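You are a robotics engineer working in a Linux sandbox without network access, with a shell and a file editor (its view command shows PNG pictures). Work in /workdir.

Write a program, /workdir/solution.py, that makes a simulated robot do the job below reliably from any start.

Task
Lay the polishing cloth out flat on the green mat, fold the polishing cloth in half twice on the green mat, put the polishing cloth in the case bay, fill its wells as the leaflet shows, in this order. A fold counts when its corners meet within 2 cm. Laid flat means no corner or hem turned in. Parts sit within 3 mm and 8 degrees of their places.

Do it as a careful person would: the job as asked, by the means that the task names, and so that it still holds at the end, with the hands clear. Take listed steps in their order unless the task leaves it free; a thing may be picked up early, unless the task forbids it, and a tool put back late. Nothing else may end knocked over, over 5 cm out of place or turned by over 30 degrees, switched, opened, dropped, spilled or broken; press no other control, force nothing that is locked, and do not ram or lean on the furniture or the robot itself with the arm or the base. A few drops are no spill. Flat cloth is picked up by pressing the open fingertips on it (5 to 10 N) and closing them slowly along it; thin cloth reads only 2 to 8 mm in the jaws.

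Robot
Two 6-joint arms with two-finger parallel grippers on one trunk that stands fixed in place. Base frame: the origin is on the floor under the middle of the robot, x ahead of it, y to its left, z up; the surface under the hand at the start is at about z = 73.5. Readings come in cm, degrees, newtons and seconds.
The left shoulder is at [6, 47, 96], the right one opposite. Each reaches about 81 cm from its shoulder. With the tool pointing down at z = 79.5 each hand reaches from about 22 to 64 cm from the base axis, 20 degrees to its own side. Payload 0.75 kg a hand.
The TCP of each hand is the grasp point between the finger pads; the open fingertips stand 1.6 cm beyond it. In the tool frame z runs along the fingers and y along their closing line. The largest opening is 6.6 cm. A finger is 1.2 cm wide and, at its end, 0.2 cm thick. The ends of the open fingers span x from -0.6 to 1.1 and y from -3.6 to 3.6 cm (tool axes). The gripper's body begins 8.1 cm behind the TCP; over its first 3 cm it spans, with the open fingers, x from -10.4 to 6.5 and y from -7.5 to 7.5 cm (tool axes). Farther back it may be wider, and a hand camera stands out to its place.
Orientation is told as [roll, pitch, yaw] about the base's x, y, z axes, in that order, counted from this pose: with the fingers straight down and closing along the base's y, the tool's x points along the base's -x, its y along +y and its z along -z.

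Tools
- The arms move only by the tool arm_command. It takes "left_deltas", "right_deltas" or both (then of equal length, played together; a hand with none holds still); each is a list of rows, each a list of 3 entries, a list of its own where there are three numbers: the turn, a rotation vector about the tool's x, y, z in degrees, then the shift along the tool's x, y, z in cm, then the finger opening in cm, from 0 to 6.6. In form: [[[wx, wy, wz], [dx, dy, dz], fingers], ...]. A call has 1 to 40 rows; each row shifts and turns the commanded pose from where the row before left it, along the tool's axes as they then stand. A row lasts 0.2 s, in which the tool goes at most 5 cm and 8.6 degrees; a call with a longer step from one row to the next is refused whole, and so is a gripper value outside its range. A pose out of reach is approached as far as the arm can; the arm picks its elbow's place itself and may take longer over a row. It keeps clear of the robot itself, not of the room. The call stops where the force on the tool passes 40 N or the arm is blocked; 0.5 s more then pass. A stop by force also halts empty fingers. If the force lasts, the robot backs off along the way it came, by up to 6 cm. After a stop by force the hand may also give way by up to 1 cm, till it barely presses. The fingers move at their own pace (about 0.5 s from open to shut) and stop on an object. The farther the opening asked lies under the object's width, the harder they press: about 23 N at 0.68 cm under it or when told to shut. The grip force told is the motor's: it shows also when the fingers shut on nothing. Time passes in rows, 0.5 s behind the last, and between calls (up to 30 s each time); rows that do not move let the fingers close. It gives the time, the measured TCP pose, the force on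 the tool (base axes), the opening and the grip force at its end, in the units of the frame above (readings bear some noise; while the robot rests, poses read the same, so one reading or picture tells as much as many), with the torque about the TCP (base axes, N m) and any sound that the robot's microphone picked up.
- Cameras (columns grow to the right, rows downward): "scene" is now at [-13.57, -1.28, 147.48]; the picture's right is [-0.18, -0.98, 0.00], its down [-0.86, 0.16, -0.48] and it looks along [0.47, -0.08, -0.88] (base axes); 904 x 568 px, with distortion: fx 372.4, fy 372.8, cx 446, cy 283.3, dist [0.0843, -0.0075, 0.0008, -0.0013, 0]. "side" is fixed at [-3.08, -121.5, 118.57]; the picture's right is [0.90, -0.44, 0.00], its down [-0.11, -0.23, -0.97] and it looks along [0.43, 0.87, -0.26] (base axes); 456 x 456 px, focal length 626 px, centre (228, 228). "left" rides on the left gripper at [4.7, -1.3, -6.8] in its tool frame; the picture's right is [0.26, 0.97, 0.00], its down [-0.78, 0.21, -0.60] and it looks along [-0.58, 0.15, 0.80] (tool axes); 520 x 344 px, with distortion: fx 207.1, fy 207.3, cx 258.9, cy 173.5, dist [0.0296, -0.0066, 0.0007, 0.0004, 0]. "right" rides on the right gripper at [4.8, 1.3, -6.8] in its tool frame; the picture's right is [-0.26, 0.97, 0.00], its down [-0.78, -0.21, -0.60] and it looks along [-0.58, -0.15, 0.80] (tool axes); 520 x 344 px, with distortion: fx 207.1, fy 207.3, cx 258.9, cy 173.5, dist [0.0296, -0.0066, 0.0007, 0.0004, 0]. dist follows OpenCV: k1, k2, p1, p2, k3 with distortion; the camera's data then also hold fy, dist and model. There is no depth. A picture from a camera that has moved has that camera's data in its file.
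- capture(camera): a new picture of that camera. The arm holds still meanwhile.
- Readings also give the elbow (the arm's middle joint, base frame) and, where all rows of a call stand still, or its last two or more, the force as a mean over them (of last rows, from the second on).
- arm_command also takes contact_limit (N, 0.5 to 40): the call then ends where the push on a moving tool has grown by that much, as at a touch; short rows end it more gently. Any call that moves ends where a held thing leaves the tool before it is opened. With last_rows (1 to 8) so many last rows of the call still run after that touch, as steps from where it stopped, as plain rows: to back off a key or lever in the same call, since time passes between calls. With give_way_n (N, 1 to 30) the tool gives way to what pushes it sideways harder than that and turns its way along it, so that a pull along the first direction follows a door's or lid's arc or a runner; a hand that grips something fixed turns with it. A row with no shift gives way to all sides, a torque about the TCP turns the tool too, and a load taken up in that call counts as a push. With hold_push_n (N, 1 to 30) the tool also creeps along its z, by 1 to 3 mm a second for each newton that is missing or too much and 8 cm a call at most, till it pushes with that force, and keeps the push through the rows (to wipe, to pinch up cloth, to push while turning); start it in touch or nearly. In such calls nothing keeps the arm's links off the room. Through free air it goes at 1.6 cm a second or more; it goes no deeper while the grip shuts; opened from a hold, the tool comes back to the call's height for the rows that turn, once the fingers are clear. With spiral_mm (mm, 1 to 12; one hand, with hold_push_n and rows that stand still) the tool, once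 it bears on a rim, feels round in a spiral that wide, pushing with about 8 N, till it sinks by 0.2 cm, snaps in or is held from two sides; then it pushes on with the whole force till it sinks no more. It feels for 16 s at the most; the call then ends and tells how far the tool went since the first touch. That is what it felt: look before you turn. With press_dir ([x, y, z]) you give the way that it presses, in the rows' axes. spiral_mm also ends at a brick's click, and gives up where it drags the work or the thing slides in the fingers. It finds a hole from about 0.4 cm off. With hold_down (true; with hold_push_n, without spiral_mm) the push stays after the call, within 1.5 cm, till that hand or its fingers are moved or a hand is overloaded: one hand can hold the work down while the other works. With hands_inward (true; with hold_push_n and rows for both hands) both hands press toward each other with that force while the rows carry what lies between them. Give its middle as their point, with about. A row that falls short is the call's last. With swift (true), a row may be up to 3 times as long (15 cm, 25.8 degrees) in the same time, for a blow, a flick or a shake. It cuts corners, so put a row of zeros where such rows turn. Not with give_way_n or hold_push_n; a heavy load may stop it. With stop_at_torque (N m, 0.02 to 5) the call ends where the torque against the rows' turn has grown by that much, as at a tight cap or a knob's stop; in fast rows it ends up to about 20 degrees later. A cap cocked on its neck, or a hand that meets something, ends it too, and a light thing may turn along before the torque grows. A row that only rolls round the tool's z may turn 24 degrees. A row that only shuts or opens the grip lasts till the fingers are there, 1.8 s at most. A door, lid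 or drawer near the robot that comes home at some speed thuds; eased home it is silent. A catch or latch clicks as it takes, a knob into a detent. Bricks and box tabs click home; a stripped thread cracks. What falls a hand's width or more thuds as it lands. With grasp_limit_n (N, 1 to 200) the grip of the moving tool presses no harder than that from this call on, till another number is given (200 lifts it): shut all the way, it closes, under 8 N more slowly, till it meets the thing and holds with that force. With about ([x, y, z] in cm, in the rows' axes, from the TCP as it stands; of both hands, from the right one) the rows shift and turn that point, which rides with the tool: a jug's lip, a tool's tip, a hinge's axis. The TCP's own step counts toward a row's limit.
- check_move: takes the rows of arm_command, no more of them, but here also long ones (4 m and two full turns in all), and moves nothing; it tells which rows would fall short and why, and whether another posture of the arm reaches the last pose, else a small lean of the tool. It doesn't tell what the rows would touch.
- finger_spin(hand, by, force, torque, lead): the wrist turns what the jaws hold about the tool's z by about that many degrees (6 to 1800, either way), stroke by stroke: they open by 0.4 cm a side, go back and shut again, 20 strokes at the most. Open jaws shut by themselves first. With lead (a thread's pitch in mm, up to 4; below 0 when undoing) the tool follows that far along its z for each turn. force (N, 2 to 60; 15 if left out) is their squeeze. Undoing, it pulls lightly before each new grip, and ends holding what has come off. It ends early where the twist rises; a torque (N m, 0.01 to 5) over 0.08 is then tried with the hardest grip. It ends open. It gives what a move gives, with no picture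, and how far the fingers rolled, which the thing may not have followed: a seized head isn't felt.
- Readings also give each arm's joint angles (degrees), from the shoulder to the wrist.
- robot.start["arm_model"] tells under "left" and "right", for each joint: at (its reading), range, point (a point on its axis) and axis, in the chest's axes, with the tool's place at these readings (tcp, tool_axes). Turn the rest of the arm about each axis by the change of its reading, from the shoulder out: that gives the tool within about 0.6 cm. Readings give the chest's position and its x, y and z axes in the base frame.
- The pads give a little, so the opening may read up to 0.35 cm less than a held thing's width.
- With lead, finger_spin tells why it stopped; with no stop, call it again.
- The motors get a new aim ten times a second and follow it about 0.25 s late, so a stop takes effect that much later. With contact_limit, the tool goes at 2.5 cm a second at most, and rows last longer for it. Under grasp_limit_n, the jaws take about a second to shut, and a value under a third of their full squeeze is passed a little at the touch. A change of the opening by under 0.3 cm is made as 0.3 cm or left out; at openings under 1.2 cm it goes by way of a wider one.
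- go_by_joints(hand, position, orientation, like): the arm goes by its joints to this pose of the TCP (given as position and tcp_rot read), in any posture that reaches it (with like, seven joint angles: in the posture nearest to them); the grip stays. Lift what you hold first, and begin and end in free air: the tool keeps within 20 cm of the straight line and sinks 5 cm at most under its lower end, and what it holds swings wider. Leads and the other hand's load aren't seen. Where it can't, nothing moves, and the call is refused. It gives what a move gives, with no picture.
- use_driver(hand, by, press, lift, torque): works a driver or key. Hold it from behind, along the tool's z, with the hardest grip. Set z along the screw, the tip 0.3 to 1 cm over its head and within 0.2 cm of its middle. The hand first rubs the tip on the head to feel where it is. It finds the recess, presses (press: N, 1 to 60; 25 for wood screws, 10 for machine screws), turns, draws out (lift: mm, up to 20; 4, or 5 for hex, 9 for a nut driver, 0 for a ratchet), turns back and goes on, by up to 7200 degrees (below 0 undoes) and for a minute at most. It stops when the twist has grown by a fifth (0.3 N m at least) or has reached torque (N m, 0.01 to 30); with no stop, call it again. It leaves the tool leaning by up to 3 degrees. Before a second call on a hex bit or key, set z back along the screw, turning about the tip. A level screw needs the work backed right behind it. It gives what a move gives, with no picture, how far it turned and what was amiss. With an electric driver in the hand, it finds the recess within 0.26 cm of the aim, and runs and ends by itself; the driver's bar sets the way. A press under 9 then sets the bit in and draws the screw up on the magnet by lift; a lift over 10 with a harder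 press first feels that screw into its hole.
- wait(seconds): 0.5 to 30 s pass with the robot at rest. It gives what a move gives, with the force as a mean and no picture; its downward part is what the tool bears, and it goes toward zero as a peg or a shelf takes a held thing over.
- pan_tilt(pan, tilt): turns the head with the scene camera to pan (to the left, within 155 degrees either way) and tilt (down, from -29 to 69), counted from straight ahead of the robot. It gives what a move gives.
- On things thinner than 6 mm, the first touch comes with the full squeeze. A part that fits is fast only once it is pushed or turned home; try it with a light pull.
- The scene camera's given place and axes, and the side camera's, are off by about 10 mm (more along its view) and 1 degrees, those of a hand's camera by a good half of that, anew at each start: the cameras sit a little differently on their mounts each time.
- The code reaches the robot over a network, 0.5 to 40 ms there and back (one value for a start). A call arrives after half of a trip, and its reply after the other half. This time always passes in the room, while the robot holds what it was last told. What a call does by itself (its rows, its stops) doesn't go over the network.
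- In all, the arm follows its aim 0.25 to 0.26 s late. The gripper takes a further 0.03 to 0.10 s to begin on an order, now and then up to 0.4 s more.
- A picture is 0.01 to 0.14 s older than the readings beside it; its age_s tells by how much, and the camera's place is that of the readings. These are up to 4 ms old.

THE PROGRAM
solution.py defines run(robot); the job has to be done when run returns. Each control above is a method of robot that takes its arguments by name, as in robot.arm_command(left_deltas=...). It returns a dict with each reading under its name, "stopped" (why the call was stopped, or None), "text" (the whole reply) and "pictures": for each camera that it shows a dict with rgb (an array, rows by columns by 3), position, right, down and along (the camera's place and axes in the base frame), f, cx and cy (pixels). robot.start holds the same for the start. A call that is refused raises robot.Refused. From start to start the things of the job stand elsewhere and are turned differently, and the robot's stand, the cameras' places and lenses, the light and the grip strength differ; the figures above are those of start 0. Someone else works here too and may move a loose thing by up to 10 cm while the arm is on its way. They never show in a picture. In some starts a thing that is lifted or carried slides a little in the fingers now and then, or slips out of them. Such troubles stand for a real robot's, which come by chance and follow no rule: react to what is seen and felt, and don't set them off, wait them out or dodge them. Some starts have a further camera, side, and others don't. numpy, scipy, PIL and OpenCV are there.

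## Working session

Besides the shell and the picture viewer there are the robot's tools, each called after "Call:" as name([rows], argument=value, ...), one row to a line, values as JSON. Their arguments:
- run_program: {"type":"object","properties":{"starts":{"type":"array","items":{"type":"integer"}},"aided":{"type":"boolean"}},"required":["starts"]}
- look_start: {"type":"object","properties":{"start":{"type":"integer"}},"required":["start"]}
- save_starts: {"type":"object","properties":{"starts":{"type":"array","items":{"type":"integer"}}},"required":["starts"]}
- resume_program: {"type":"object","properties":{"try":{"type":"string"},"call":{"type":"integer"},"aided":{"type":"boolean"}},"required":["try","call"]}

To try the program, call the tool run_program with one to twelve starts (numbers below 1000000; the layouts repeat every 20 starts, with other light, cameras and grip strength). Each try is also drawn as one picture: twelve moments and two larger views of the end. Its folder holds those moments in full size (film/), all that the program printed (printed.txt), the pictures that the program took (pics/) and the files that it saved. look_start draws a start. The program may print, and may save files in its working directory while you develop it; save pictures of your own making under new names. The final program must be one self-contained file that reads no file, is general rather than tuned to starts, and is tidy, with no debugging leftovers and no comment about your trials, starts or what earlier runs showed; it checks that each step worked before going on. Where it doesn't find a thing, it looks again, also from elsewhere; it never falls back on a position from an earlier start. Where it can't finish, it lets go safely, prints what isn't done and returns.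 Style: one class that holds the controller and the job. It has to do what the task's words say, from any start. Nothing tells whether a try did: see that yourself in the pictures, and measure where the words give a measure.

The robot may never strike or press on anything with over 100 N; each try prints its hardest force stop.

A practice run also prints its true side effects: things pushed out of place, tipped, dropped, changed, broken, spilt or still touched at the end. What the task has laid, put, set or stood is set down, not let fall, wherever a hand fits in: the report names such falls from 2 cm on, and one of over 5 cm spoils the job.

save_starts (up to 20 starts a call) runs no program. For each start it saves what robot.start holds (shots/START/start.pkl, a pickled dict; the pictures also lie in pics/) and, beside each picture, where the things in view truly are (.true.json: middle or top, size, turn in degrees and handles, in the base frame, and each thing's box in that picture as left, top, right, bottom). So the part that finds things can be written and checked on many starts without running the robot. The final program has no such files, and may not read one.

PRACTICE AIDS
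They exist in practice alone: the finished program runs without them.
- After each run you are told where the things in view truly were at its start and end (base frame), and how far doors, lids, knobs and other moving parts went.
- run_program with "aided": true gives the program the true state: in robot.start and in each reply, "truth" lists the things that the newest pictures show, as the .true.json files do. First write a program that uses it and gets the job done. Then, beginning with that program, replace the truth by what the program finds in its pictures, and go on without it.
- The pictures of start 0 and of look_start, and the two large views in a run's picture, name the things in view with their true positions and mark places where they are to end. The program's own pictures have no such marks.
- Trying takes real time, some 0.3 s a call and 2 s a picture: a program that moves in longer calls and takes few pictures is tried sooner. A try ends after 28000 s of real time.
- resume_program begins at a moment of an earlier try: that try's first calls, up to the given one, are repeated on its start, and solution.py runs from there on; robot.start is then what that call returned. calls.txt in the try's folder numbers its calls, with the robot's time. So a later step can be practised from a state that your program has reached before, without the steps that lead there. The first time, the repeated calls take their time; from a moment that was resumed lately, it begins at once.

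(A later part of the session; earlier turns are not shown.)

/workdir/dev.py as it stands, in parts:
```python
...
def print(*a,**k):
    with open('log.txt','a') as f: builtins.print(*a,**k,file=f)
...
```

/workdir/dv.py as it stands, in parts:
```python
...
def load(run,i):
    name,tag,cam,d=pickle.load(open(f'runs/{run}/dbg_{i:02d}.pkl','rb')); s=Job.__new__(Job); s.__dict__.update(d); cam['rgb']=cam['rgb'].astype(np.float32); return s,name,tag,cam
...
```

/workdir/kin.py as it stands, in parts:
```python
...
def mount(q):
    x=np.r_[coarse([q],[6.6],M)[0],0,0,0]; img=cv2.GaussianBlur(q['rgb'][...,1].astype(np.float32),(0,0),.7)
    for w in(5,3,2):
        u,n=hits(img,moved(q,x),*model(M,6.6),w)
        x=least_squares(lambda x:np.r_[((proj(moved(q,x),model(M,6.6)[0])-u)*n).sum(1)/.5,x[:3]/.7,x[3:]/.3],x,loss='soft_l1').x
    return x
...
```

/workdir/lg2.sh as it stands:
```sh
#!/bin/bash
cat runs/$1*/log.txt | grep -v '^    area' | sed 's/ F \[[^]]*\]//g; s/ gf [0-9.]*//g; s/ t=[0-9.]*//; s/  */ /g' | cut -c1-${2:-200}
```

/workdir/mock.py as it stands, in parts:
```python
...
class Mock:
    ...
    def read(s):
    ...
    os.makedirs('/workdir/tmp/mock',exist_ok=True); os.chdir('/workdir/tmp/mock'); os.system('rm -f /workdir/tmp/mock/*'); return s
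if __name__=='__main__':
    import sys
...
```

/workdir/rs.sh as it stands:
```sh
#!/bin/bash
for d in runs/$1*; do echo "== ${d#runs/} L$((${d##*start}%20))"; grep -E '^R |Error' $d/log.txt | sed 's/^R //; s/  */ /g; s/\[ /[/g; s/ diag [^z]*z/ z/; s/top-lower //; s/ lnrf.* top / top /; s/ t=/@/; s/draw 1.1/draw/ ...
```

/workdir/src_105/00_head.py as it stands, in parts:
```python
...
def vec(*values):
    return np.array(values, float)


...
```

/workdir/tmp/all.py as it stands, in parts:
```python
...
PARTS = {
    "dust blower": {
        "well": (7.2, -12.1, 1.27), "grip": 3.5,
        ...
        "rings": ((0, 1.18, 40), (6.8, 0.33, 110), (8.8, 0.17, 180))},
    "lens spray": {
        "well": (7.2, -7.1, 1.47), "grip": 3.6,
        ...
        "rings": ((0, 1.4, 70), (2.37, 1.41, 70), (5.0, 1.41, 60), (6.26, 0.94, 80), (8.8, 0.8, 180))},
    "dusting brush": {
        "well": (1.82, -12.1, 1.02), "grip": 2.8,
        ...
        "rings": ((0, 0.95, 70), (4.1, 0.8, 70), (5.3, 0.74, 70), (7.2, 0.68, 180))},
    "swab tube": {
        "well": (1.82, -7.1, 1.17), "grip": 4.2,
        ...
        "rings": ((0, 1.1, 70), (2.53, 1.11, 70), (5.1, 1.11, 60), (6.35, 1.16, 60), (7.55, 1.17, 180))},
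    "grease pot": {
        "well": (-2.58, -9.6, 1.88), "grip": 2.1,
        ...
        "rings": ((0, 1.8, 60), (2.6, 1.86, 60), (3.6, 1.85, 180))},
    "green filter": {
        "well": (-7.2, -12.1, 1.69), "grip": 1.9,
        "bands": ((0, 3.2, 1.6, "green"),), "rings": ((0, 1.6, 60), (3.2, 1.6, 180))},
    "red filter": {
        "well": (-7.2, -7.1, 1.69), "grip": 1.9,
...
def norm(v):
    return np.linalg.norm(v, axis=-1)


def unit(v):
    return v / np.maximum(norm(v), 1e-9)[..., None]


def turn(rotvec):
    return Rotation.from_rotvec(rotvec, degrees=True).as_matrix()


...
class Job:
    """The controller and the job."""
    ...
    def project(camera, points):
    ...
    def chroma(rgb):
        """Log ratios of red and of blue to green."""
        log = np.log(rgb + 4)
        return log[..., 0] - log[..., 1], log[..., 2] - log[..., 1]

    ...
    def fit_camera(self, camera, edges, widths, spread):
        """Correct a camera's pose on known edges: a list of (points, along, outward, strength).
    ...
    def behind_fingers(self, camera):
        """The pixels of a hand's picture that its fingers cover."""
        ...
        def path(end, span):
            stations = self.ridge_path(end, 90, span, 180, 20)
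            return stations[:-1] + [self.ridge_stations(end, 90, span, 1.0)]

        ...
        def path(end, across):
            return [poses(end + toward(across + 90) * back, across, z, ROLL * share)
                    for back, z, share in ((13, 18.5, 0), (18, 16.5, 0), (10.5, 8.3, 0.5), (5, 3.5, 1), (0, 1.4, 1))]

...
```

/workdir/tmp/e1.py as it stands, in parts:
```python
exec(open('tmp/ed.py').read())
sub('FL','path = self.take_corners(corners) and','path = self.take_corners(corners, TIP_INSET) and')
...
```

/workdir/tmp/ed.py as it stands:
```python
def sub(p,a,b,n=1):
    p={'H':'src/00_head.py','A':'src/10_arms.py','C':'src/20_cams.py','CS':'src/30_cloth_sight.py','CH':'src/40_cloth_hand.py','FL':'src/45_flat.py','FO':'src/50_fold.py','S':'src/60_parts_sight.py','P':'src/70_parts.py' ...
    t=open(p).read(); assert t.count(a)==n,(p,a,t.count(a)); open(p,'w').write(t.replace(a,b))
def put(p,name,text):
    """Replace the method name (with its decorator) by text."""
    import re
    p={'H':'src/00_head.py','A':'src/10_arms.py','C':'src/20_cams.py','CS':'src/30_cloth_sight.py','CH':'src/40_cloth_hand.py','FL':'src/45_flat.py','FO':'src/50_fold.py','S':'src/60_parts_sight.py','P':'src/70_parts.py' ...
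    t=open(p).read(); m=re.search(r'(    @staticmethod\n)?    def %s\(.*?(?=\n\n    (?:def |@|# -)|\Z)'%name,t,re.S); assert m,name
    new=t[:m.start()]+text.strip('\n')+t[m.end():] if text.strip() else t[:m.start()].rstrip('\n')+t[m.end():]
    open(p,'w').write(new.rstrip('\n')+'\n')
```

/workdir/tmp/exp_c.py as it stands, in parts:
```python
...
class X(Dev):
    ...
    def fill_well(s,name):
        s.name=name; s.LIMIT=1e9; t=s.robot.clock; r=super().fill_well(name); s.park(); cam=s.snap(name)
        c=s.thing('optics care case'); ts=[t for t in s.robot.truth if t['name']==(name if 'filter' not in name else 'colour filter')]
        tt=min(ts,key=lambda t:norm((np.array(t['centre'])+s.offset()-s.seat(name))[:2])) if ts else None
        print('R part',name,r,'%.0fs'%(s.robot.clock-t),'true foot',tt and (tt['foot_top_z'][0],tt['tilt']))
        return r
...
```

```bash
cd /workdir; cp -r src src_106; ./rs.sh 106 200 | sed 's/ true foot//' | awk '/^part/{printf "%s; ",substr($0,6); next}{print}' | sed 's/dust blower/bl/; s/lens spray/sp/; s/dusting brush/br/; s/swab tube/sw/; s/grease pot/pot/; s/green filter/gf/; s/red filter/rf/; s/ (73.9, 0)//g; s/ True//g'
```

```text
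== 106_start580 L0
draw; A@96/28.3; spread; flat a865 top 0.5 over 0.3 #3; fold_once a442 [15.1 30.2] w0.5@167; fold1 left [0.1 0. 0.5] right [0.2 -0.6 0.6] hem [-3.6 0.2 0.4] sides [15.1 30.2] #4
fold_again a223 [15.3 15.4] w3.1@230
square along [0.2 -0.2 0.1 -0. ] out [0.4 -0. -0.1 -0.2] z [0.5 0.3 0.1 0.9] SPREAD 0.81 #5
stow_cloth None@267
bay [7.2 5.9] z [0.4 0.3 0.1 0.9] SPREAD 2.07
bl 62s; sp 51s; br 44s; sw 44s; pot 46s; gf 40s; rf 48s; stops: force 1 left 0 short 0
== 106_start581 L1
draw; A@98/28.7; spread; pull; pull; pull; B@242/28.7; timeout
bl 48s; sp 60s; br 45s; sw 46s; pot 42s; gf 55s; rf 49s; stops: force 1 left 0 short 0
== 106_start582 L2
draw; A@90/28.2; spread; flat a864 top 0.8 over 0.2 #3; fold_once a444 [15.4 30.2] w0.6@157; fold1 left [0. 0.3 0.9] right [0.3 -0.4 0.5] hem [0.2 -2.7 0.4] sides [15.4 30.2] #4
fold_again a232 [15.9 16.6] w2.2@235
square along [0.7 -0.1 -0.1 -0.5] out [0.9 -0.3 -1.8 1.2] z [0.1 0.1 0.1 0.9] SPREAD 3.13 #5
stow_cloth None@280
bay [6.1 6.8] z [0.2 0.1 0.1 1.2] SPREAD 2.52
bl 53s; sp 46s; br 50s; sw 50s; pot 54s; gf 41s; rf 43s; stops: force 1 left 1 short 0
== 106_start583 L3
draw; A@96/30.7; B@155/28.1; B@211/27.3; A@264/28.2; timeout
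bl 59s; sp 47s; br 55s; sw 45s; pot 40s; gf 46s; rf 47s; stops: force 0 left 0 short 0
== 106_start584 L4
draw; A@96/27.7; spread; flat a866 top 0.8 over 0.3 #3; fold_once a445 [15.1 30.3] w0.6@165; fold1 left [0. 0.4 0.3] right [-0.2 0.4 0. ] hem [-3.4 2.9 0.2] sides [15.1 30.3] #4
fold_again False a402 [15.9 29.2] w5.0@232
bl 249s (74.1, 32); sp False 8s (0.0, 90); stops: force 0 left 0 short 0
== 106_start588 L8
draw; A@93/28.6; spread; pull; flat a868 top 0.4 over -0.8 #4; fold_once a443 [15.4 30.2] w0.5@182; fold1 left [0.2 0.2 0.1] right [0.5 -0.3 0.1] hem [0.1 3.5 0.1] sides [15.4 30.2] #5
fold_again a231 [15.3 16.1] w1.3@254
square along [0.2 -0.4 -0.2 0.5] out [0.4 0.1 0.1 -0.7] z [0.5 0.3 0.1 0.5] SPREAD 1.22 #6
stow_cloth None@287
bay [7.5 5.7] z [0.5 0.3 0.1 0.6] SPREAD 0.68
bl 60s; sp 45s; br 48s; sw 42s; pot 40s; gf 57s; rf 38s; stops: force 0 left 1 short 0
== 106_start590 L10
draw; A@92/28.5; spread; pull; flat a867 top 0.8 over -2.5 #4; fold_once a443 [15.1 30.2] w0.5@181; fold1 left [0. 0.3 0.2] right [0.4 -0.4 0.5] hem [1.6 3.2 0.3] sides [15.1 30.2] #5
fold_again a218 [15.1 15.1] w1.3@251
square along [0.3 -0.5 0.5 -0.4] out [0. -0.2 -0.2 0.3] z [0.7 0.4 0.1 0.8] SPREAD 1.24 #6
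stow_cloth None@284
bay [6.3 6. ] z [0.7 0.4 0.1 0.7] SPREAD 0.98
bl 48s; sp 46s; br 42s; sw 45s; pot 47s; gf 51s; rf 43s; stops: force 0 left 0 short 0
== 106_start591 L11
draw; A@96/27.1; spread; pull; pull; flat a868 top 0.7 over -0.6 #5; fold_once a431 [15. 30.2] w0.6@223; fold1 left [-1. 0.3 0. ] right [0. -0.5 0.2] hem [-3.5 -3. 0.2] sides [15. 30.2] #6
fold_again a221 [15.2 16. ] w1.4@294
square along [0.6 0.2 -1.8 0.9] out [0.3 -0.4 0.9 -0.8] z [0.3 0.1 0.1 0.3] SPREAD 3.17 #7
stow_cloth None@331
bay [5.9 6.4] z [0.4 0.2 0.1 0.4] SPREAD 3.62
bl 55s; sp 53s; br 58s; sw 57s; pot 56s; gf 49s; rf 51s; stops: force 1 left 0 short 0
== 106_start592 L12
draw; A@94/28.7; pull; pull; pull; flat a861 top 1.0 over -1.4 #5; fold_once a448 [15. 30.6] w0.5@210; fold1 left [0. 0.8 0.1] right [0.2 0. 0.6] hem [-3.6 -1.4 0.3] sides [15. 30.6] #6
fold_again a241 [16.1 16.8] w1.9@286
square along [0.9 -1.5 -0.6 1. ] out [-0.6 1.7 -0.5 -0.7] z [0.3 0.1 0.1 0.5] SPREAD 3.49 #7
stow_cloth None@319
bay [6.5 6.6] z [0.3 0.3 0.1 0.4] SPREAD 3.47
bl 156s (74.0, 23); sp 52s; br 43s; sw 42s; pot 47s; gf 53s; rf 52s; stops: force 1 left 3 short 1
== 106_start593 L13
draw; A@96/27.6; spread; pull; B@175/27.9; spread; pull; pull; timeout
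bl 53s; sp 61s; br 45s; sw 53s; pot 55s; gf 41s; rf 49s; stops: force 0 left 0 short 0
== 106_start594 L14
draw; A@90/27.1; spread; pull; B@203/28.4; pull; spread; pull; timeout
bl False 293s (100.0, 14); stops: force 1 left 0 short 0
== 106_start599 L19
draw; A@95/28.2; spread; flat a866 top 0.8 over -0.6 #3; fold_once a443 [15.1 30.2] w0.5@163; fold1 left [-0.2 0.3 0. ] right [0.3 -0.3 0.6] hem [-3.6 3.6 0.2] sides [15.1 30.2] #4
fold_again a228 [15.3 15.6] w1.2@218
square along [0.3 -0.3 0.4 -0.3] out [0.5 -0.3 -0.8 0.6] z [0.4 0.3 0.1 0.5] SPREAD 1.62 #5
stow_cloth None@255
bay [6.1 6.7] z [0.4 0.3 0.1 0.6] SPREAD 1.07
bl 60s (73.8, 7); sp 53s; br 44s; sw 44s; pot 42s; gf 45s; rf 41s; stops: force 0 left 0 short 0
```

```bash
cd /workdir && for s in 584 592 594 599 583 580; do echo "== $s"; awk '/dust blower seen/&&!f{f=1} f{print} /R part dust/{exit}' runs/106_start$s/log.txt | grep -a -v "SNAP\|^\[[0-9]*\] \(lens\|dusting\|swab\|grease\|green\|red\)" | sed 's/ t=[0-9.]*//; s/  */ /g; s/ gf [0-9.]*//' | cut -c1-330 | head -24; done
```

```text
== 584
[189] dust blower seen 0.62 moved [-0.54 -0.38 0. ]
[192] dust blower seen 0.60 moved [0.37 0.26 0. ]
[200] at part, off [ 0.11 0.02 -0.03] | r at [-11.9 -32.5 3.3] lag [-0. 0.2 -0.2] yaw 52 lean 6 F [-3.0, -1.6, 2.6] op 5.59
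[202] lifted | r at [-12.2 -32.6 14. ] lag [0.2 0.3 0.8] yaw 52 lean 5 F [-0.5, -2.0, -6.3] op 2.89
[204] held 0.66 change [ 0.3 -0.05 -0.35 -2.5 ]
[204] case seen 180 change [ 2.28 -0.17 0.39 0.07 2.12 0.13]
[208] held 0.63 change [ 0.03 0.12 -0.35 2. ]
[208] case seen 138 change [-0.07 0.05 0.02 -0.24 0.2 0.05]
[211] held 0.66 change [ 0.6 0.05 0.1 -0.5 ]
[211] case seen 56 change [-0.1 -0.04 -0. 0. 0. 0.02]
[223] lowered [-0.25 0.13 0.21] F2 [ 0.14 -0.1 0.23] F4 [-0.24 -0.01 0.14] F7 [0.08 0.04 0.21] F7 [-0.25 -0.01 0.11] F9 [0.1 0.11 0.17] F10 [ 0.49 -0.08 2.34] F16 [ 0.68 -0.09 2.36] F14 [ 0.68 -0.08 2.37] F11 [ 0.65 -0.09 2.34] F11 [ 0.57 -0.08 2.33] F12 [ 0.5 -0.09 2.33] F14
[226] case 0.88 seen 269 [ 5.22 -36.18 2. ] yaw -0.5
[228] held 0.57 change [-0.18 0.02 -0.1 0. ]
[228] case seen 139 change [ 0.38 -0.14 -0. 0.46 0.54 0.01]
[232] held 0.62 change [-0.1 0.03 -0.1 2. ]
[232] case seen 142 change [ 0.04 0.21 0.05 -0.63 0.36 -0.18]
[235] held 0.65 change [ 0.53 0.07 -0.1 -1.5 ]
[235] case seen 49 change [-0.08 -0.02 0. 0. 0. -0.34]
[246] lowered [0.24 0.04 0.87] F2 [-0.06 -0.04 0.39] F8 [ 0.6 -0.03 2.45] F15 [ 0.61 -0.05 2.34] F12 [ 0.21 -0.05 1.43] F4 [ 0.21 -0.07 1.33] F6 [ 0.19 -0.08 1.27] F5 [ 0.2 -0.07 1.19] F6 [ 0.2 -0.07 1.14] F8 [ 0.18 -0.06 1.12] F12 [ 0.19 -0.06 1.06] F16
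 [248] TEXT heard: thud, thud
[249] case 0.63 seen 135 [ -3.66 -37.66 2. ] yaw -25.5
[251] held 0.63 change [-0.7 0.08 -0.55 4. ]
[251] case seen 189 change [-1.3 0.59 -1.26 -3.74 -7.78 2.48]
[255] held 0.62 change [-0.18 0. 0.85 0. ]
== 592
[275] dust blower seen 0.76 moved [-0.4 0.08 0. ]
[278] dust blower seen 0.73 moved [0.03 0. 0. ]
[286] at part, off [-0.39 -0.27 -0.42] | r at [ -9.1 -31.2 2.9] lag [ 0.3 -0.2 -0. ] yaw 38 lean 2 F [-7.1, -5.2, 2.2] op 5.58
[288] lifted | r at [ -9.4 -31.6 13.6] lag [0.6 0.2 1.2] yaw 38 lean 1 F [-1.1, -0.1, -6.1] op 2.87
[290] held 0.64 change [-0.62 -0.05 0.4 4.5 ]
[290] case seen 213 change [ 0.12 1.04 -0.07 -0. 1.16 -0.43]
[294] held 0.68 change [0.03 0. 0. 0.5 ]
[294] case seen 180 change [-0.11 0.07 0.02 0.04 -0.1 0.25]
[297] held 0.78 change [ 0.4 0.07 -0.15 9.5 ]
[297] case seen 81 change [-0.05 0. 0. 0. 0. 0.12]
[306] lowered [-0.43 0.63 -0.25] F3 [-0. -0.08 -0.03] F2 [ 0.09 -0.02 0.1 ] F2 [0.22 0.1 0.15] F4 [-0.11 -0.07 -0.14] F2 [ 0.16 -0.06 0.1 ] F3 [-0.02 -0.02 1.17] F4 [ 0.01 -0.02 1.15] F9 [ 0.04 -0.02 1.14] F12
[309] case 0.95 seen 270 [ 5.77 -36.19 2. ] yaw 0.5
[311] held 0.76 change [-0.15 -0.02 0.05 -1. ]
[311] case seen 125 change [ 0.05 0.15 0.07 -0.51 0.16 -0.43]
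[315] held 0.67 change [ 0.25 0.08 -0.15 1. ]
[315] case seen 157 change [-0.12 0.23 0.1 0.2 0.08 0.36]
[318] held 0.80 change [ 0.62 0.02 -0.3 8.5 ]
[318] case seen 62 change [-0.07 -0.09 0. 0. 0. 0.26]
[326] lowered [-0.3 -0.01 -0.16] F3 [ 0.01 -0.04 -0.14] F3 [-0.1 0.02 1.5 ] F6 [0.07 0.01 1.5 ] F8 [ 0.17 -0.01 1.51] F6 [ 0.2 -0.01 1.51] F6 [ 0.22 -0.04 1.51] F4 [ 0.17 -0.05 1.49] F5
[329] case 0.94 seen 271 [ 5.78 -36.19 2. ] yaw 0.5
[331] held 0.77 change [-0.35 -0.02 0.05 -2.5 ]
[331] case seen 118 change [ 0.15 0.1 0.08 -0.37 0.33 -0.29]
[335] held 0.68 change [ 0.4 -0.05 -0.2 6. ]
[335] case seen 151 change [-0.21 0.38 0.03 0.06 -0.11 0.16]
== 594
[216] dust blower seen 0.64 moved [ 0.23 -0.16 0. ]
[219] dust blower seen 0.61 moved [0.22 0.01 0. ]
[227] at part, off [ 0.17 -0.02 -0.04] | r at [-15.6 -29.4 3.3] lag [-0.4 -0.4 -0.6] yaw 35 lean 0 F [2.8, 0.7, 4.2] op 5.6
[229] lifted | r at [-16.1 -30.2 14. ] lag [0.1 0.4 0.8] yaw 35 lean 2 F [-1.3, -0.2, -5.7] op 2.97
[231] held 0.56 change [-0.05 0.14 -0.45 2. ]
[231] case seen 181 change [ 0.77 -0.65 0.13 1.16 0.92 -0.03]
[235] held 0.57 change [ 0.07 0. 0. -0.5 ]
[235] case seen 147 change [-0.04 -0.02 -0.07 -0.14 0.14 -0.34]
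[238] held 0.57 change [0.75 0.14 0.4 0.5 ]
[238] case seen 70 change [ 0.03 -0.02 0. 0. 0. -0.08]
[249] lowered [-0.14 0.71 0.01] F4 [-0.09 -0.1 0.06] F3 [-0.01 0.15 -0.07] F2 [-0.03 0.08 -0.04] F3 [-0.04 -0.01 -0.01] F3 [0.1 0.09 1.77] F9 [0.17 0.1 1.77] F10 [0.1 0.12 1.77] F4 [-0.07 0.1 1.72] F6 [-0.11 0.06 1.72] F6 [-0.13 0.05 1.72] F5
[252] case 0.95 seen 288 [ 5.71 -36.16 2. ] yaw 0.3
[254] held 0.62 change [-0.83 0. -0.7 0.5 ]
[254] case seen 182 change [ 0.12 0.04 -0.01 0.07 0.23 0.05]
[258] held 0.60 change [-0.15 0. -0.2 5. ]
[258] case seen 148 change [-0.02 -0.08 -0.06 0.1 0.08 -0.12]
[261] held 0.65 change [ 0.05 0.02 -0.2 1. ]
[261] case seen 127 change [ 0.03 -0.15 0. 0. 0. -0.11]
[267] lowered [0.07 0.57 1.14] F4 [ 0.06 -0.03 0.39] F6 [-0.17 -0.06 1.32] F10 [-0.1 -0.05 1.18] F9 [ 0.06 -0.07 1.14] F12 [ 0.3 -0.06 1.14] F16
[270] case 0.98 seen 287 [ 5.37 -36.26 2. ] yaw -0.8
[272] held 0.70 change [-0.08 0.07 1.15 8. ]
[272] case seen 129 change [ 0.09 0.1 0.11 -0.13 0.17 -0.15]
[276] held 0.65 change [-0.05 -0.02 0.3 -1. ]
[276] case seen 180 change [ 0.01 -0.18 -0.05 -0.71 -0.26 -0.84]
== 599
[212] dust blower seen 0.74 moved [ 0.2 -0.16 0. ]
[215] dust blower seen 0.73 moved [0. 0. 0.]
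[223] at part, off [-0.2 -0.15 -0.15] | r at [-12.1 -37.8 3.2] lag [-0.3 -0.3 -0.4] yaw 19 lean 1 F [-3.0, -1.2, 3.1] op 5.57
[225] lifted | r at [-12.7 -38. 14.2] lag [ 0.3 -0.1 0.6] yaw 18 lean 2 F [-0.3, 1.2, -5.4] op 2.95
[227] held 0.67 change [-0.18 -0.08 -0.4 0. ]
[227] case seen 267 change [-0.4 0.42 -0.25 -0.29 -0.97 0.34]
[231] held 0.64 change [ 0. -0.02 0. 0. ]
[231] case seen 281 change [-0.07 -0.19 0.05 0.94 -0.04 0.01]
[234] held 0.63 change [0. 0. 0. 0.]
[234] case seen 241 change [-0.01 0.01 0. 0. 0. 0.05]
[248] lowered [-0.35 0.82 -0.29] F2 [0.32 0.02 0.13] F3 [-0.07 0. -0.09] F3 [ 0.07 -0.06 1.76] F10 [ 0.08 -0.06 1.76] F9 [ 0.08 -0.06 1.75] F7 [ 0.03 -0.03 1.77] F5 [-0.71 0.1 1.18] F2 [-0.69 0.07 1.01] F2 [-0.67 0.05 0.69] F4 [-0.63 0.03 0.25] F4 [-0.62 0.06 0.09] F6 [-0.6 0.06 0.08] F10 [-0.58 0.06 0.06] F14
R part dust blower True 60s true foot (73.8, 7)
== 583
[215] dust blower seen 0.72 moved [-0. 0.03 0. ]
[218] dust blower seen 0.68 moved [ 0.06 -0.06 0. ]
[226] at part, off [-0.22 -0.04 -0.08] | r at [-10. -24.3 3.2] lag [ 0.1 -0.5 -0.7] yaw 46 lean 0 F [-2.8, -1.5, 2.6] op 5.6
[228] lifted | r at [-10.3 -24.9 14.1] lag [0.4 0.1 0.7] yaw 46 lean 2 F [0.0, -0.1, -5.0] op 2.94
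[230] held 0.58 change [-0.33 -0.12 0.45 2. ]
[230] case seen 115 change [-0.86 1.4 0.36 -1.75 1.25 -0.27]
[234] held 0.57 change [0.03 0. 0. 0. ]
[234] case seen 145 change [-0.24 0.02 -0.06 0.57 0.22 0.27]
[237] held 0.56 change [0. 0. 0. 0.]
[237] case seen 117 change [-0.05 0.02 -0. 0. 0. 0.23]
[249] lowered [-0.41 0.24 -0.27] F1 [0.03 0.11 0.13] F3 [-0.04 -0.11 -0.1 ] F2 [0.07 0.01 0.17] F4 [ 0.03 -0.06 1.35] F4 [ 0.18 -0.07 1.23] F5 [0.21 0.01 0.91] F3 [0.21 0.01 0.64] F4 [0.24 0.04 0.36] F4 [ 0.28 -0.01 0.02] F5 [ 0.28 -0. -0.29] F7 [ 0.29 -0. -0.32] F13
R part dust blower True 59s true foot (73.9, 0)
== 580
[219] dust blower seen 0.73 moved [0.11 0.2 0. ]
[222] dust blower seen 0.76 moved [0. 0. 0.]
[230] at part, off [-0.22 -0.33 -0.17] | r at [ -9.2 -33.4 3.1] lag [ 0.2 -0.4 -0.1] yaw 48 lean 2 F [-5.9, -4.2, 3.3] op 5.59
[232] lifted | r at [ -9.5 -33.7 13.8] lag [ 0.5 -0.1 1. ] yaw 48 lean 1 F [-1.1, 0.0, -5.9] op 2.97
[234] held 0.73 change [ 0.25 -0.05 -0.45 -1.5 ]
[234] case seen 200 change [ 0.84 -0.02 0.02 -0.13 1.2 0.6 ]
[238] held 0.74 change [0. 0. 0. 0.]
[238] case seen 156 change [-0.02 0.06 -0.02 0.06 0.29 -0.02]
[241] held 0.72 change [-0.03 0. 0. -0.5 ]
[241] case seen 135 change [-0.05 -0.05 0. 0. 0. -0.03]
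[254] lowered [-0.4 -0.18 -0.13] F5 [ 0.16 0.01 -0.16] F3 [-0.15 0.01 -0.07] F2 [0.18 0.08 0.08] F2 [-0.09 -0.07 -0.14] F2 [-0.03 -0.09 0.01] F2 [0.13 0.02 1.82] F6 [ 0.02 -0.07 1.41] F2 [ 0.01 -0.07 1.24] F3 [-0.05 -0.07 0.89] F3 [-0.03 -0.02 0.5 ] F3 [-0.02 -0.02 0.33] F7 [ 0.12 -0.03 0.3 ] F10
R part dust blower True 62s true foot (73.9, 0)
```

```bash
cd /workdir && cat > tmp/bl.py <<'E'
import cv2,glob,numpy as np,sys
rows=[]
for r in sys.argv[2:]:
    ims=[cv2.imread(f) for f in sorted(glob.glob(f'runs/{r}/cu_*.png'))]; ims=[cv2.resize(i[:400],None,fx=.62,fy=.62,interpolation=cv2.INTER_AREA) for i in ims if i.shape[1]==400][:int(sys.argv[1])]
    ims+=[ims[0]*0]*(int(sys.argv[1])-len(ims)); rows.append(np.hstack(ims))
cv2.imwrite('tmp/m.png',np.vstack(rows))
E
python3 tmp/bl.py 6 106_start584 106_start592 106_start594 106_start599
```

```text
(no output)
```

View /workdir/tmp/m.png

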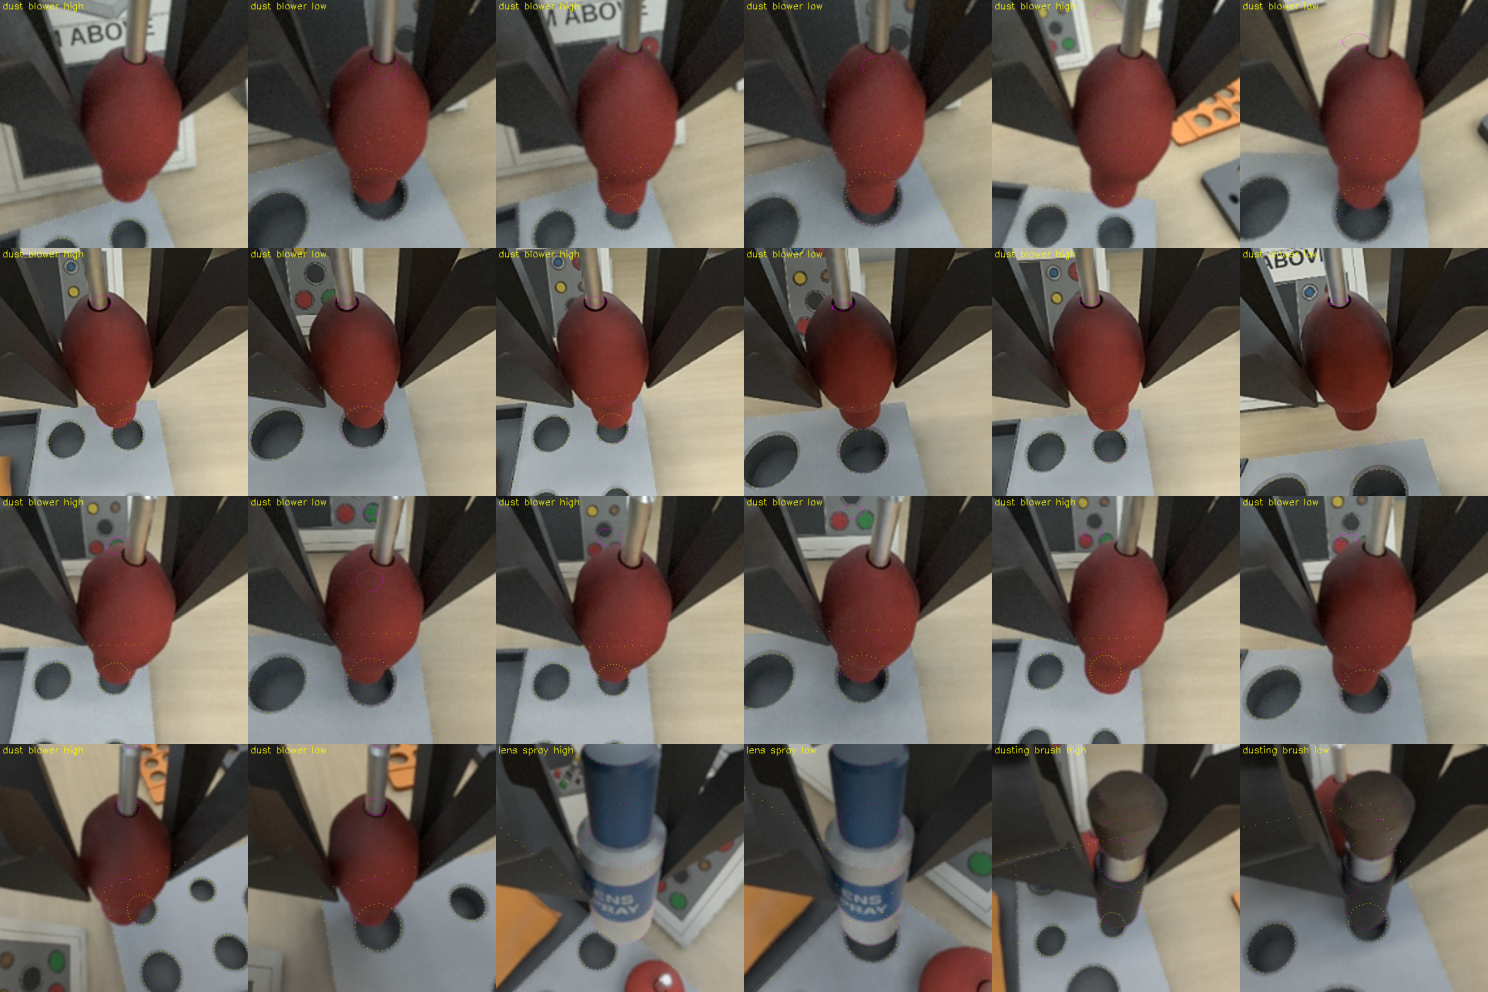

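```bash
cd /workdir && cat > tmp/bd.py <<'E'
import sys; sys.path.insert(0,'/workdir')
from dev import *
from builtins import print
D=[]
for f in sorted(glob.glob('/workdir/runs/10[26]*/dbg_*.pkl')):
    n,tag,cam,st=pickle.load(open(f,'rb'))
    if n!='dust blower': continue
    j=Job.__new__(Job); j.__dict__.update(st); cam['rgb']=cam['rgb'].astype(np.float32)
    D.append((f.split('start')[1].replace('/dbg','')[:-4]+tag[0],j,cam))
E
cat > tmp/b1.py <<'E'
exec(open('tmp/bd.py').read())
print(len(D))
t=pickle.load(open(glob.glob('runs/106_start580/rel_00.pkl')[0],'rb'))[3]
print([x for x in t if 'blower' in x['name']])
ims=[]
for k,j,cam in D[::4][:14]:
    red,blue=j.chroma(cv2.GaussianBlur(cam['rgb'],(0,0),0.8))
    m=(red>0.42)&(red+blue>0.25)
    im=np.clip(255*(cam['rgb']/255)**0.6,0,255).astype(np.uint8)[...,::-1].copy()
    c=max(cv2.findContours(m.astype(np.uint8),cv2.RETR_EXTERNAL,cv2.CHAIN_APPROX_NONE)[0],key=len)[:,0]
    f=j.behind_fingers(cam); im[c[:,1],c[:,0]]=np.where(f[c[:,1],c[:,0]][:,None]>0,(255,0,0),(0,255,0))
    im=im[::-1,::-1][20:344,200:340].copy(); im=cv2.resize(im,None,fx=1.55,fy=1.55,interpolation=cv2.INTER_NEAREST); cv2.putText(im,k,(3,14),0,.5,(0,255,255)); ims.append(im)
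ims+=[ims[0]*0]*(-len(ims)%7); cv2.imwrite('tmp/m.png',np.vstack([np.hstack(ims[i:i+7]) for i in range(0,len(ims),7)]))
E
python3 tmp/b1.py
```

```text
60
[{'name': 'dust blower', 'centre': [63.7, -42.2, 78.3], 'size': [3.8, 3.6, 8.8], 'yaw': -127.0, 'tilt': 0, 'foot_top_z': [73.9, 82.7]}]
```

View /workdir/tmp/m.png

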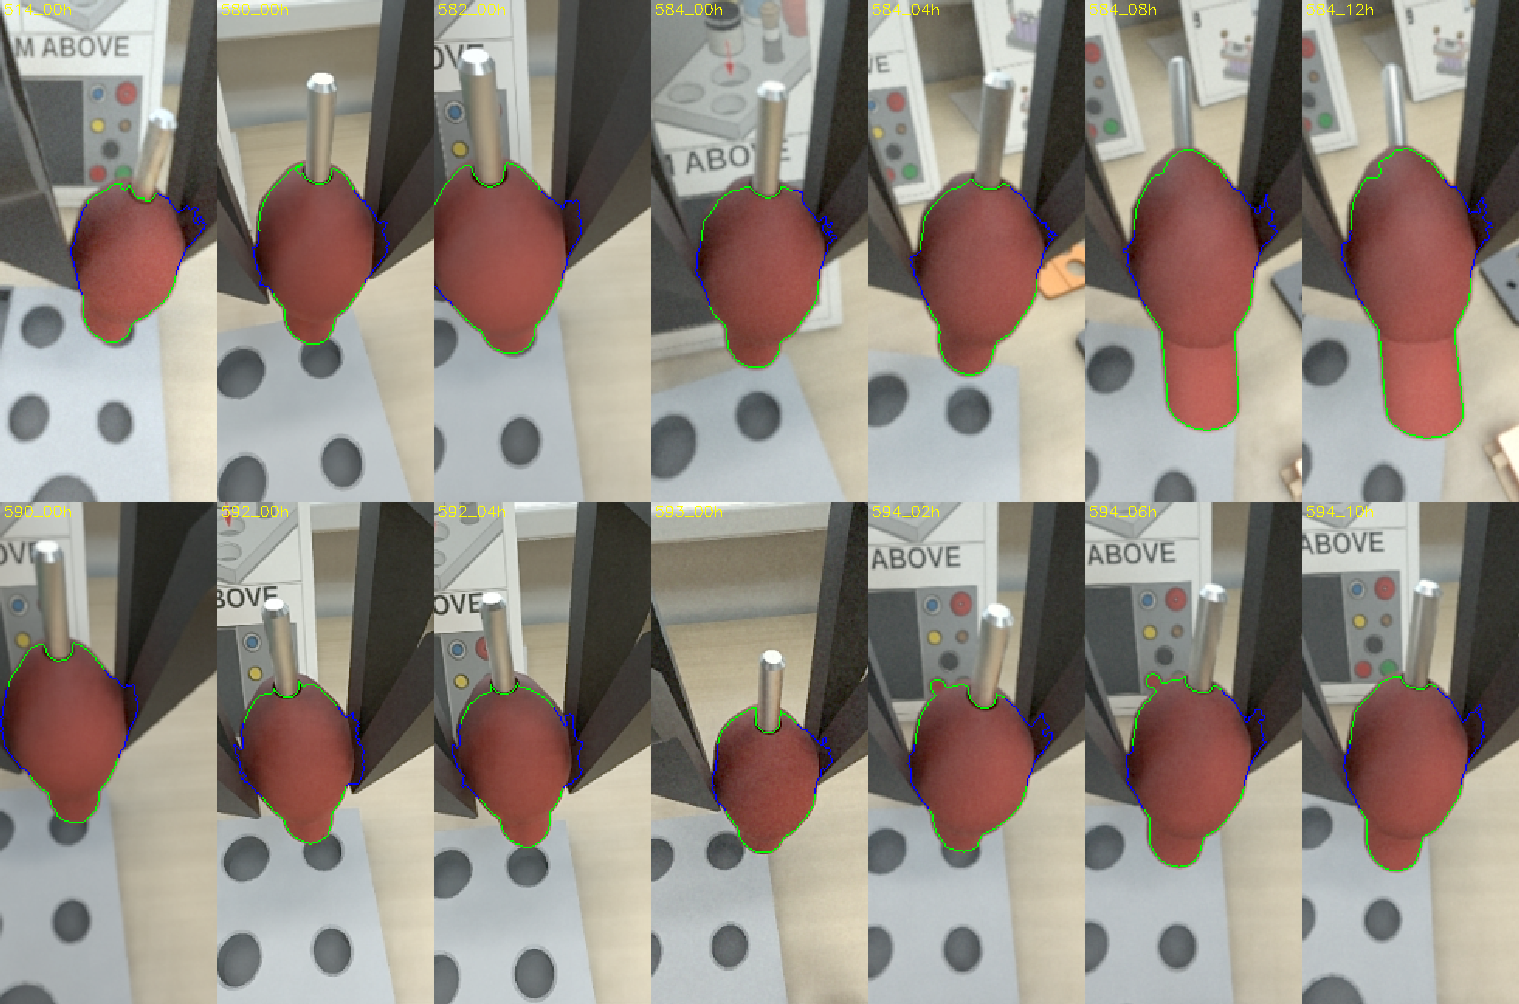

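```bash
cd /workdir && python3 - <<'E'
exec(open('tmp/ed.py').read())
put('C','moved','''
    @staticmethod
    def moved(camera, change):
        """The camera shifted and turned by six numbers; it turns about its pivot if it has one."""
        rotation, pivot = turn(change[3:6]), camera.get("pivot", camera["at"])
        return dict(camera, at=pivot + rotation @ (camera["at"] - pivot) + change[:3], axes=rotation @ camera["axes"])
''')
E
cat > tmp/b2.py <<'E'
exec(open('tmp/bd.py').read())
def pieces(b): return {"stem":((0,1.13),(0.07,1.2),(b[0],1.2)),"bulb":tuple(zip((b[0],3.2,3.7,4.3,4.9,5.5,6.1,b[7]),(1.2,b[1],b[2],b[3],b[4],b[5],b[6],b[8]))),"nozzle":((b[7],b[9]),(8.7,b[9]),(8.8,b[9]-0.08))}
def blower_edges(self,view,foot,axis,P):
    def red(inside,outside):
        inside,outside=(np.add(*self.chroma(c)) for c in (inside,outside))
        return 1.0*((inside>0.35)&(outside<inside*0.45))
    def metal(inside,outside): return 1.0*(np.add(*self.chroma(inside))<0.2)
    across=unit(np.cross(axis,vec(0,1,0))); ring=np.array([turn(axis*a)@across for a in range(0,360,8)])
    hulls={}
    for name,profile in P.items():
        pts=np.concatenate([foot+axis*z+ring*r for z,r in profile])
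        hulls[name]=pts[cv2.convexHull(self.project(view,pts).astype(np.float32),returnPoints=False)[:,0]]
    edges=[]
    for name,hull in hulls.items():
        px=self.project(view,hull); length=np.r_[0,np.cumsum(norm(np.roll(px,-1,0)-px))]
        pts=np.stack([np.interp(np.arange(0,length[-1],3),length[:-1],hull[:,i],period=length[-1]) for i in range(3)],-1)
        along=unit(np.roll(pts,-1,0)-np.roll(pts,1,0)); out=unit(np.cross(along,pts-view['at']))
        others=[self.project(view,h).astype(np.float32) for o,h in hulls.items() if o!=name]
        free=[all(cv2.pointPolygonTest(h,tuple(p),True)<-2 for h in others) for p in self.project(view,pts)]
        edges.append((pts[free],along[free],out[free],metal if name=='nozzle' else red))
    return [e for e in edges if len(e[0])]
def fit(self,camera,P,held,stages=((16,9),(5,3,2))):
    view=dict(camera,at=self.mount['right'][0],axes=self.mount['right'][1])
    foot,axis=held
    for widths in stages:
        view['pivot']=foot+axis*4.4
        E=blower_edges(self,view,foot,axis,P)
        ch,seen=self.fit_camera(view,E if widths[0]<9 else E[:2],widths,vec(0.4,0.15,0.4,6,10,0))
        back=turn(-ch[3:]); foot,axis=view['pivot']+back@(foot-view['pivot']-ch[:3]),back@axis
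    return foot,axis,seen,view
B=np.array([2.7,1.52,1.72,1.8,1.7,1.45,1.0,6.75,0.42,0.3])
def show(items,B):
    ims=[]
    for k,j,cam,foot,axis,seen,view in items:
        Z=1.55; im=np.clip(255*(cam['rgb']/255)**0.6,0,255).astype(np.uint8)[...,::-1].copy(); im=cv2.resize(im,None,fx=Z,fy=Z,interpolation=cv2.INTER_CUBIC)
        for e in blower_edges(j,view,foot,axis,pieces(B)):
            for q in j.project(view,e[0]): cv2.circle(im,tuple(((q+.5)*Z).astype(int).tolist()),0,(0,255,0),-1)
        im=im[::-1,::-1][30:,300:517].copy(); cv2.putText(im,'%s %d/%d'%(k,seen.sum(),len(seen)),(3,14),0,.5,(0,255,255)); ims.append(im)
    ims+=[ims[0]*0]*(-len(ims)%7); cv2.imwrite('tmp/m.png',np.vstack([np.hstack(ims[i:i+7]) for i in range(0,len(ims),7)]))
def best(j,cam,B):
    R=[]
    for pitch in (0,-20,20,-40,40):
        a=turn(vec(0,pitch,0))@vec(0,0,-1); R.append(fit(j,cam,pieces(B),(vec(0,0,-0.9)-a*4.4,a)))
    return max(R,key=lambda r:r[2].sum())
if __name__=='__main__':
    t=time.time(); items=[(k,j,cam)+best(j,cam,B) for k,j,cam in D[::4][:14]]; print(time.time()-t)
    for it in items: print(it[0],it[3]+it[4]*4.4,it[4],it[5].sum())
    show(items,B)
E
python3 tmp/b2.py
```

```text
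8.6771981716156
514_00h [-0.3  -0.27 -0.53] [-0.06 -0.11 -0.99] 74
580_00h [-0.85 -0.21 -0.86] [-0.14 -0.05 -0.99] 75
582_00h [-0.23 -0.02 -0.88] [-0.56 -0.04 -0.82] 85
584_00h [-0.25 -0.2  -0.65] [-0.21 -0.08 -0.97] 81
584_04h [-0.15 -0.15 -0.82] [-0.24 -0.14 -0.96] 80
584_08h [ 0.06 -0.12 -1.37] [-0.67 -0.08 -0.74] 94
584_12h [-0.02 -0.13 -1.36] [-0.76 -0.08 -0.65] 80
590_00h [-0.37 -0.05 -1.04] [-0.04  0.01 -1.  ] 83
592_00h [-0.8  -0.04 -1.37] [-0.07  0.05 -1.  ] 70
592_04h [-1.01 -0.04 -1.11] [-0.14  0.04 -0.99] 72
593_00h [-0.4  -0.22 -0.37] [-0.07 -0.   -1.  ] 69
594_02h [ 0.01 -0.06 -1.18] [ 0.01 -0.05 -1.  ] 57
594_06h [-0.23 -0.18 -0.91] [-0.18 -0.12 -0.98] 79
594_10h [-0.05 -0.1  -1.15] [-0.18 -0.1  -0.98] 84
```

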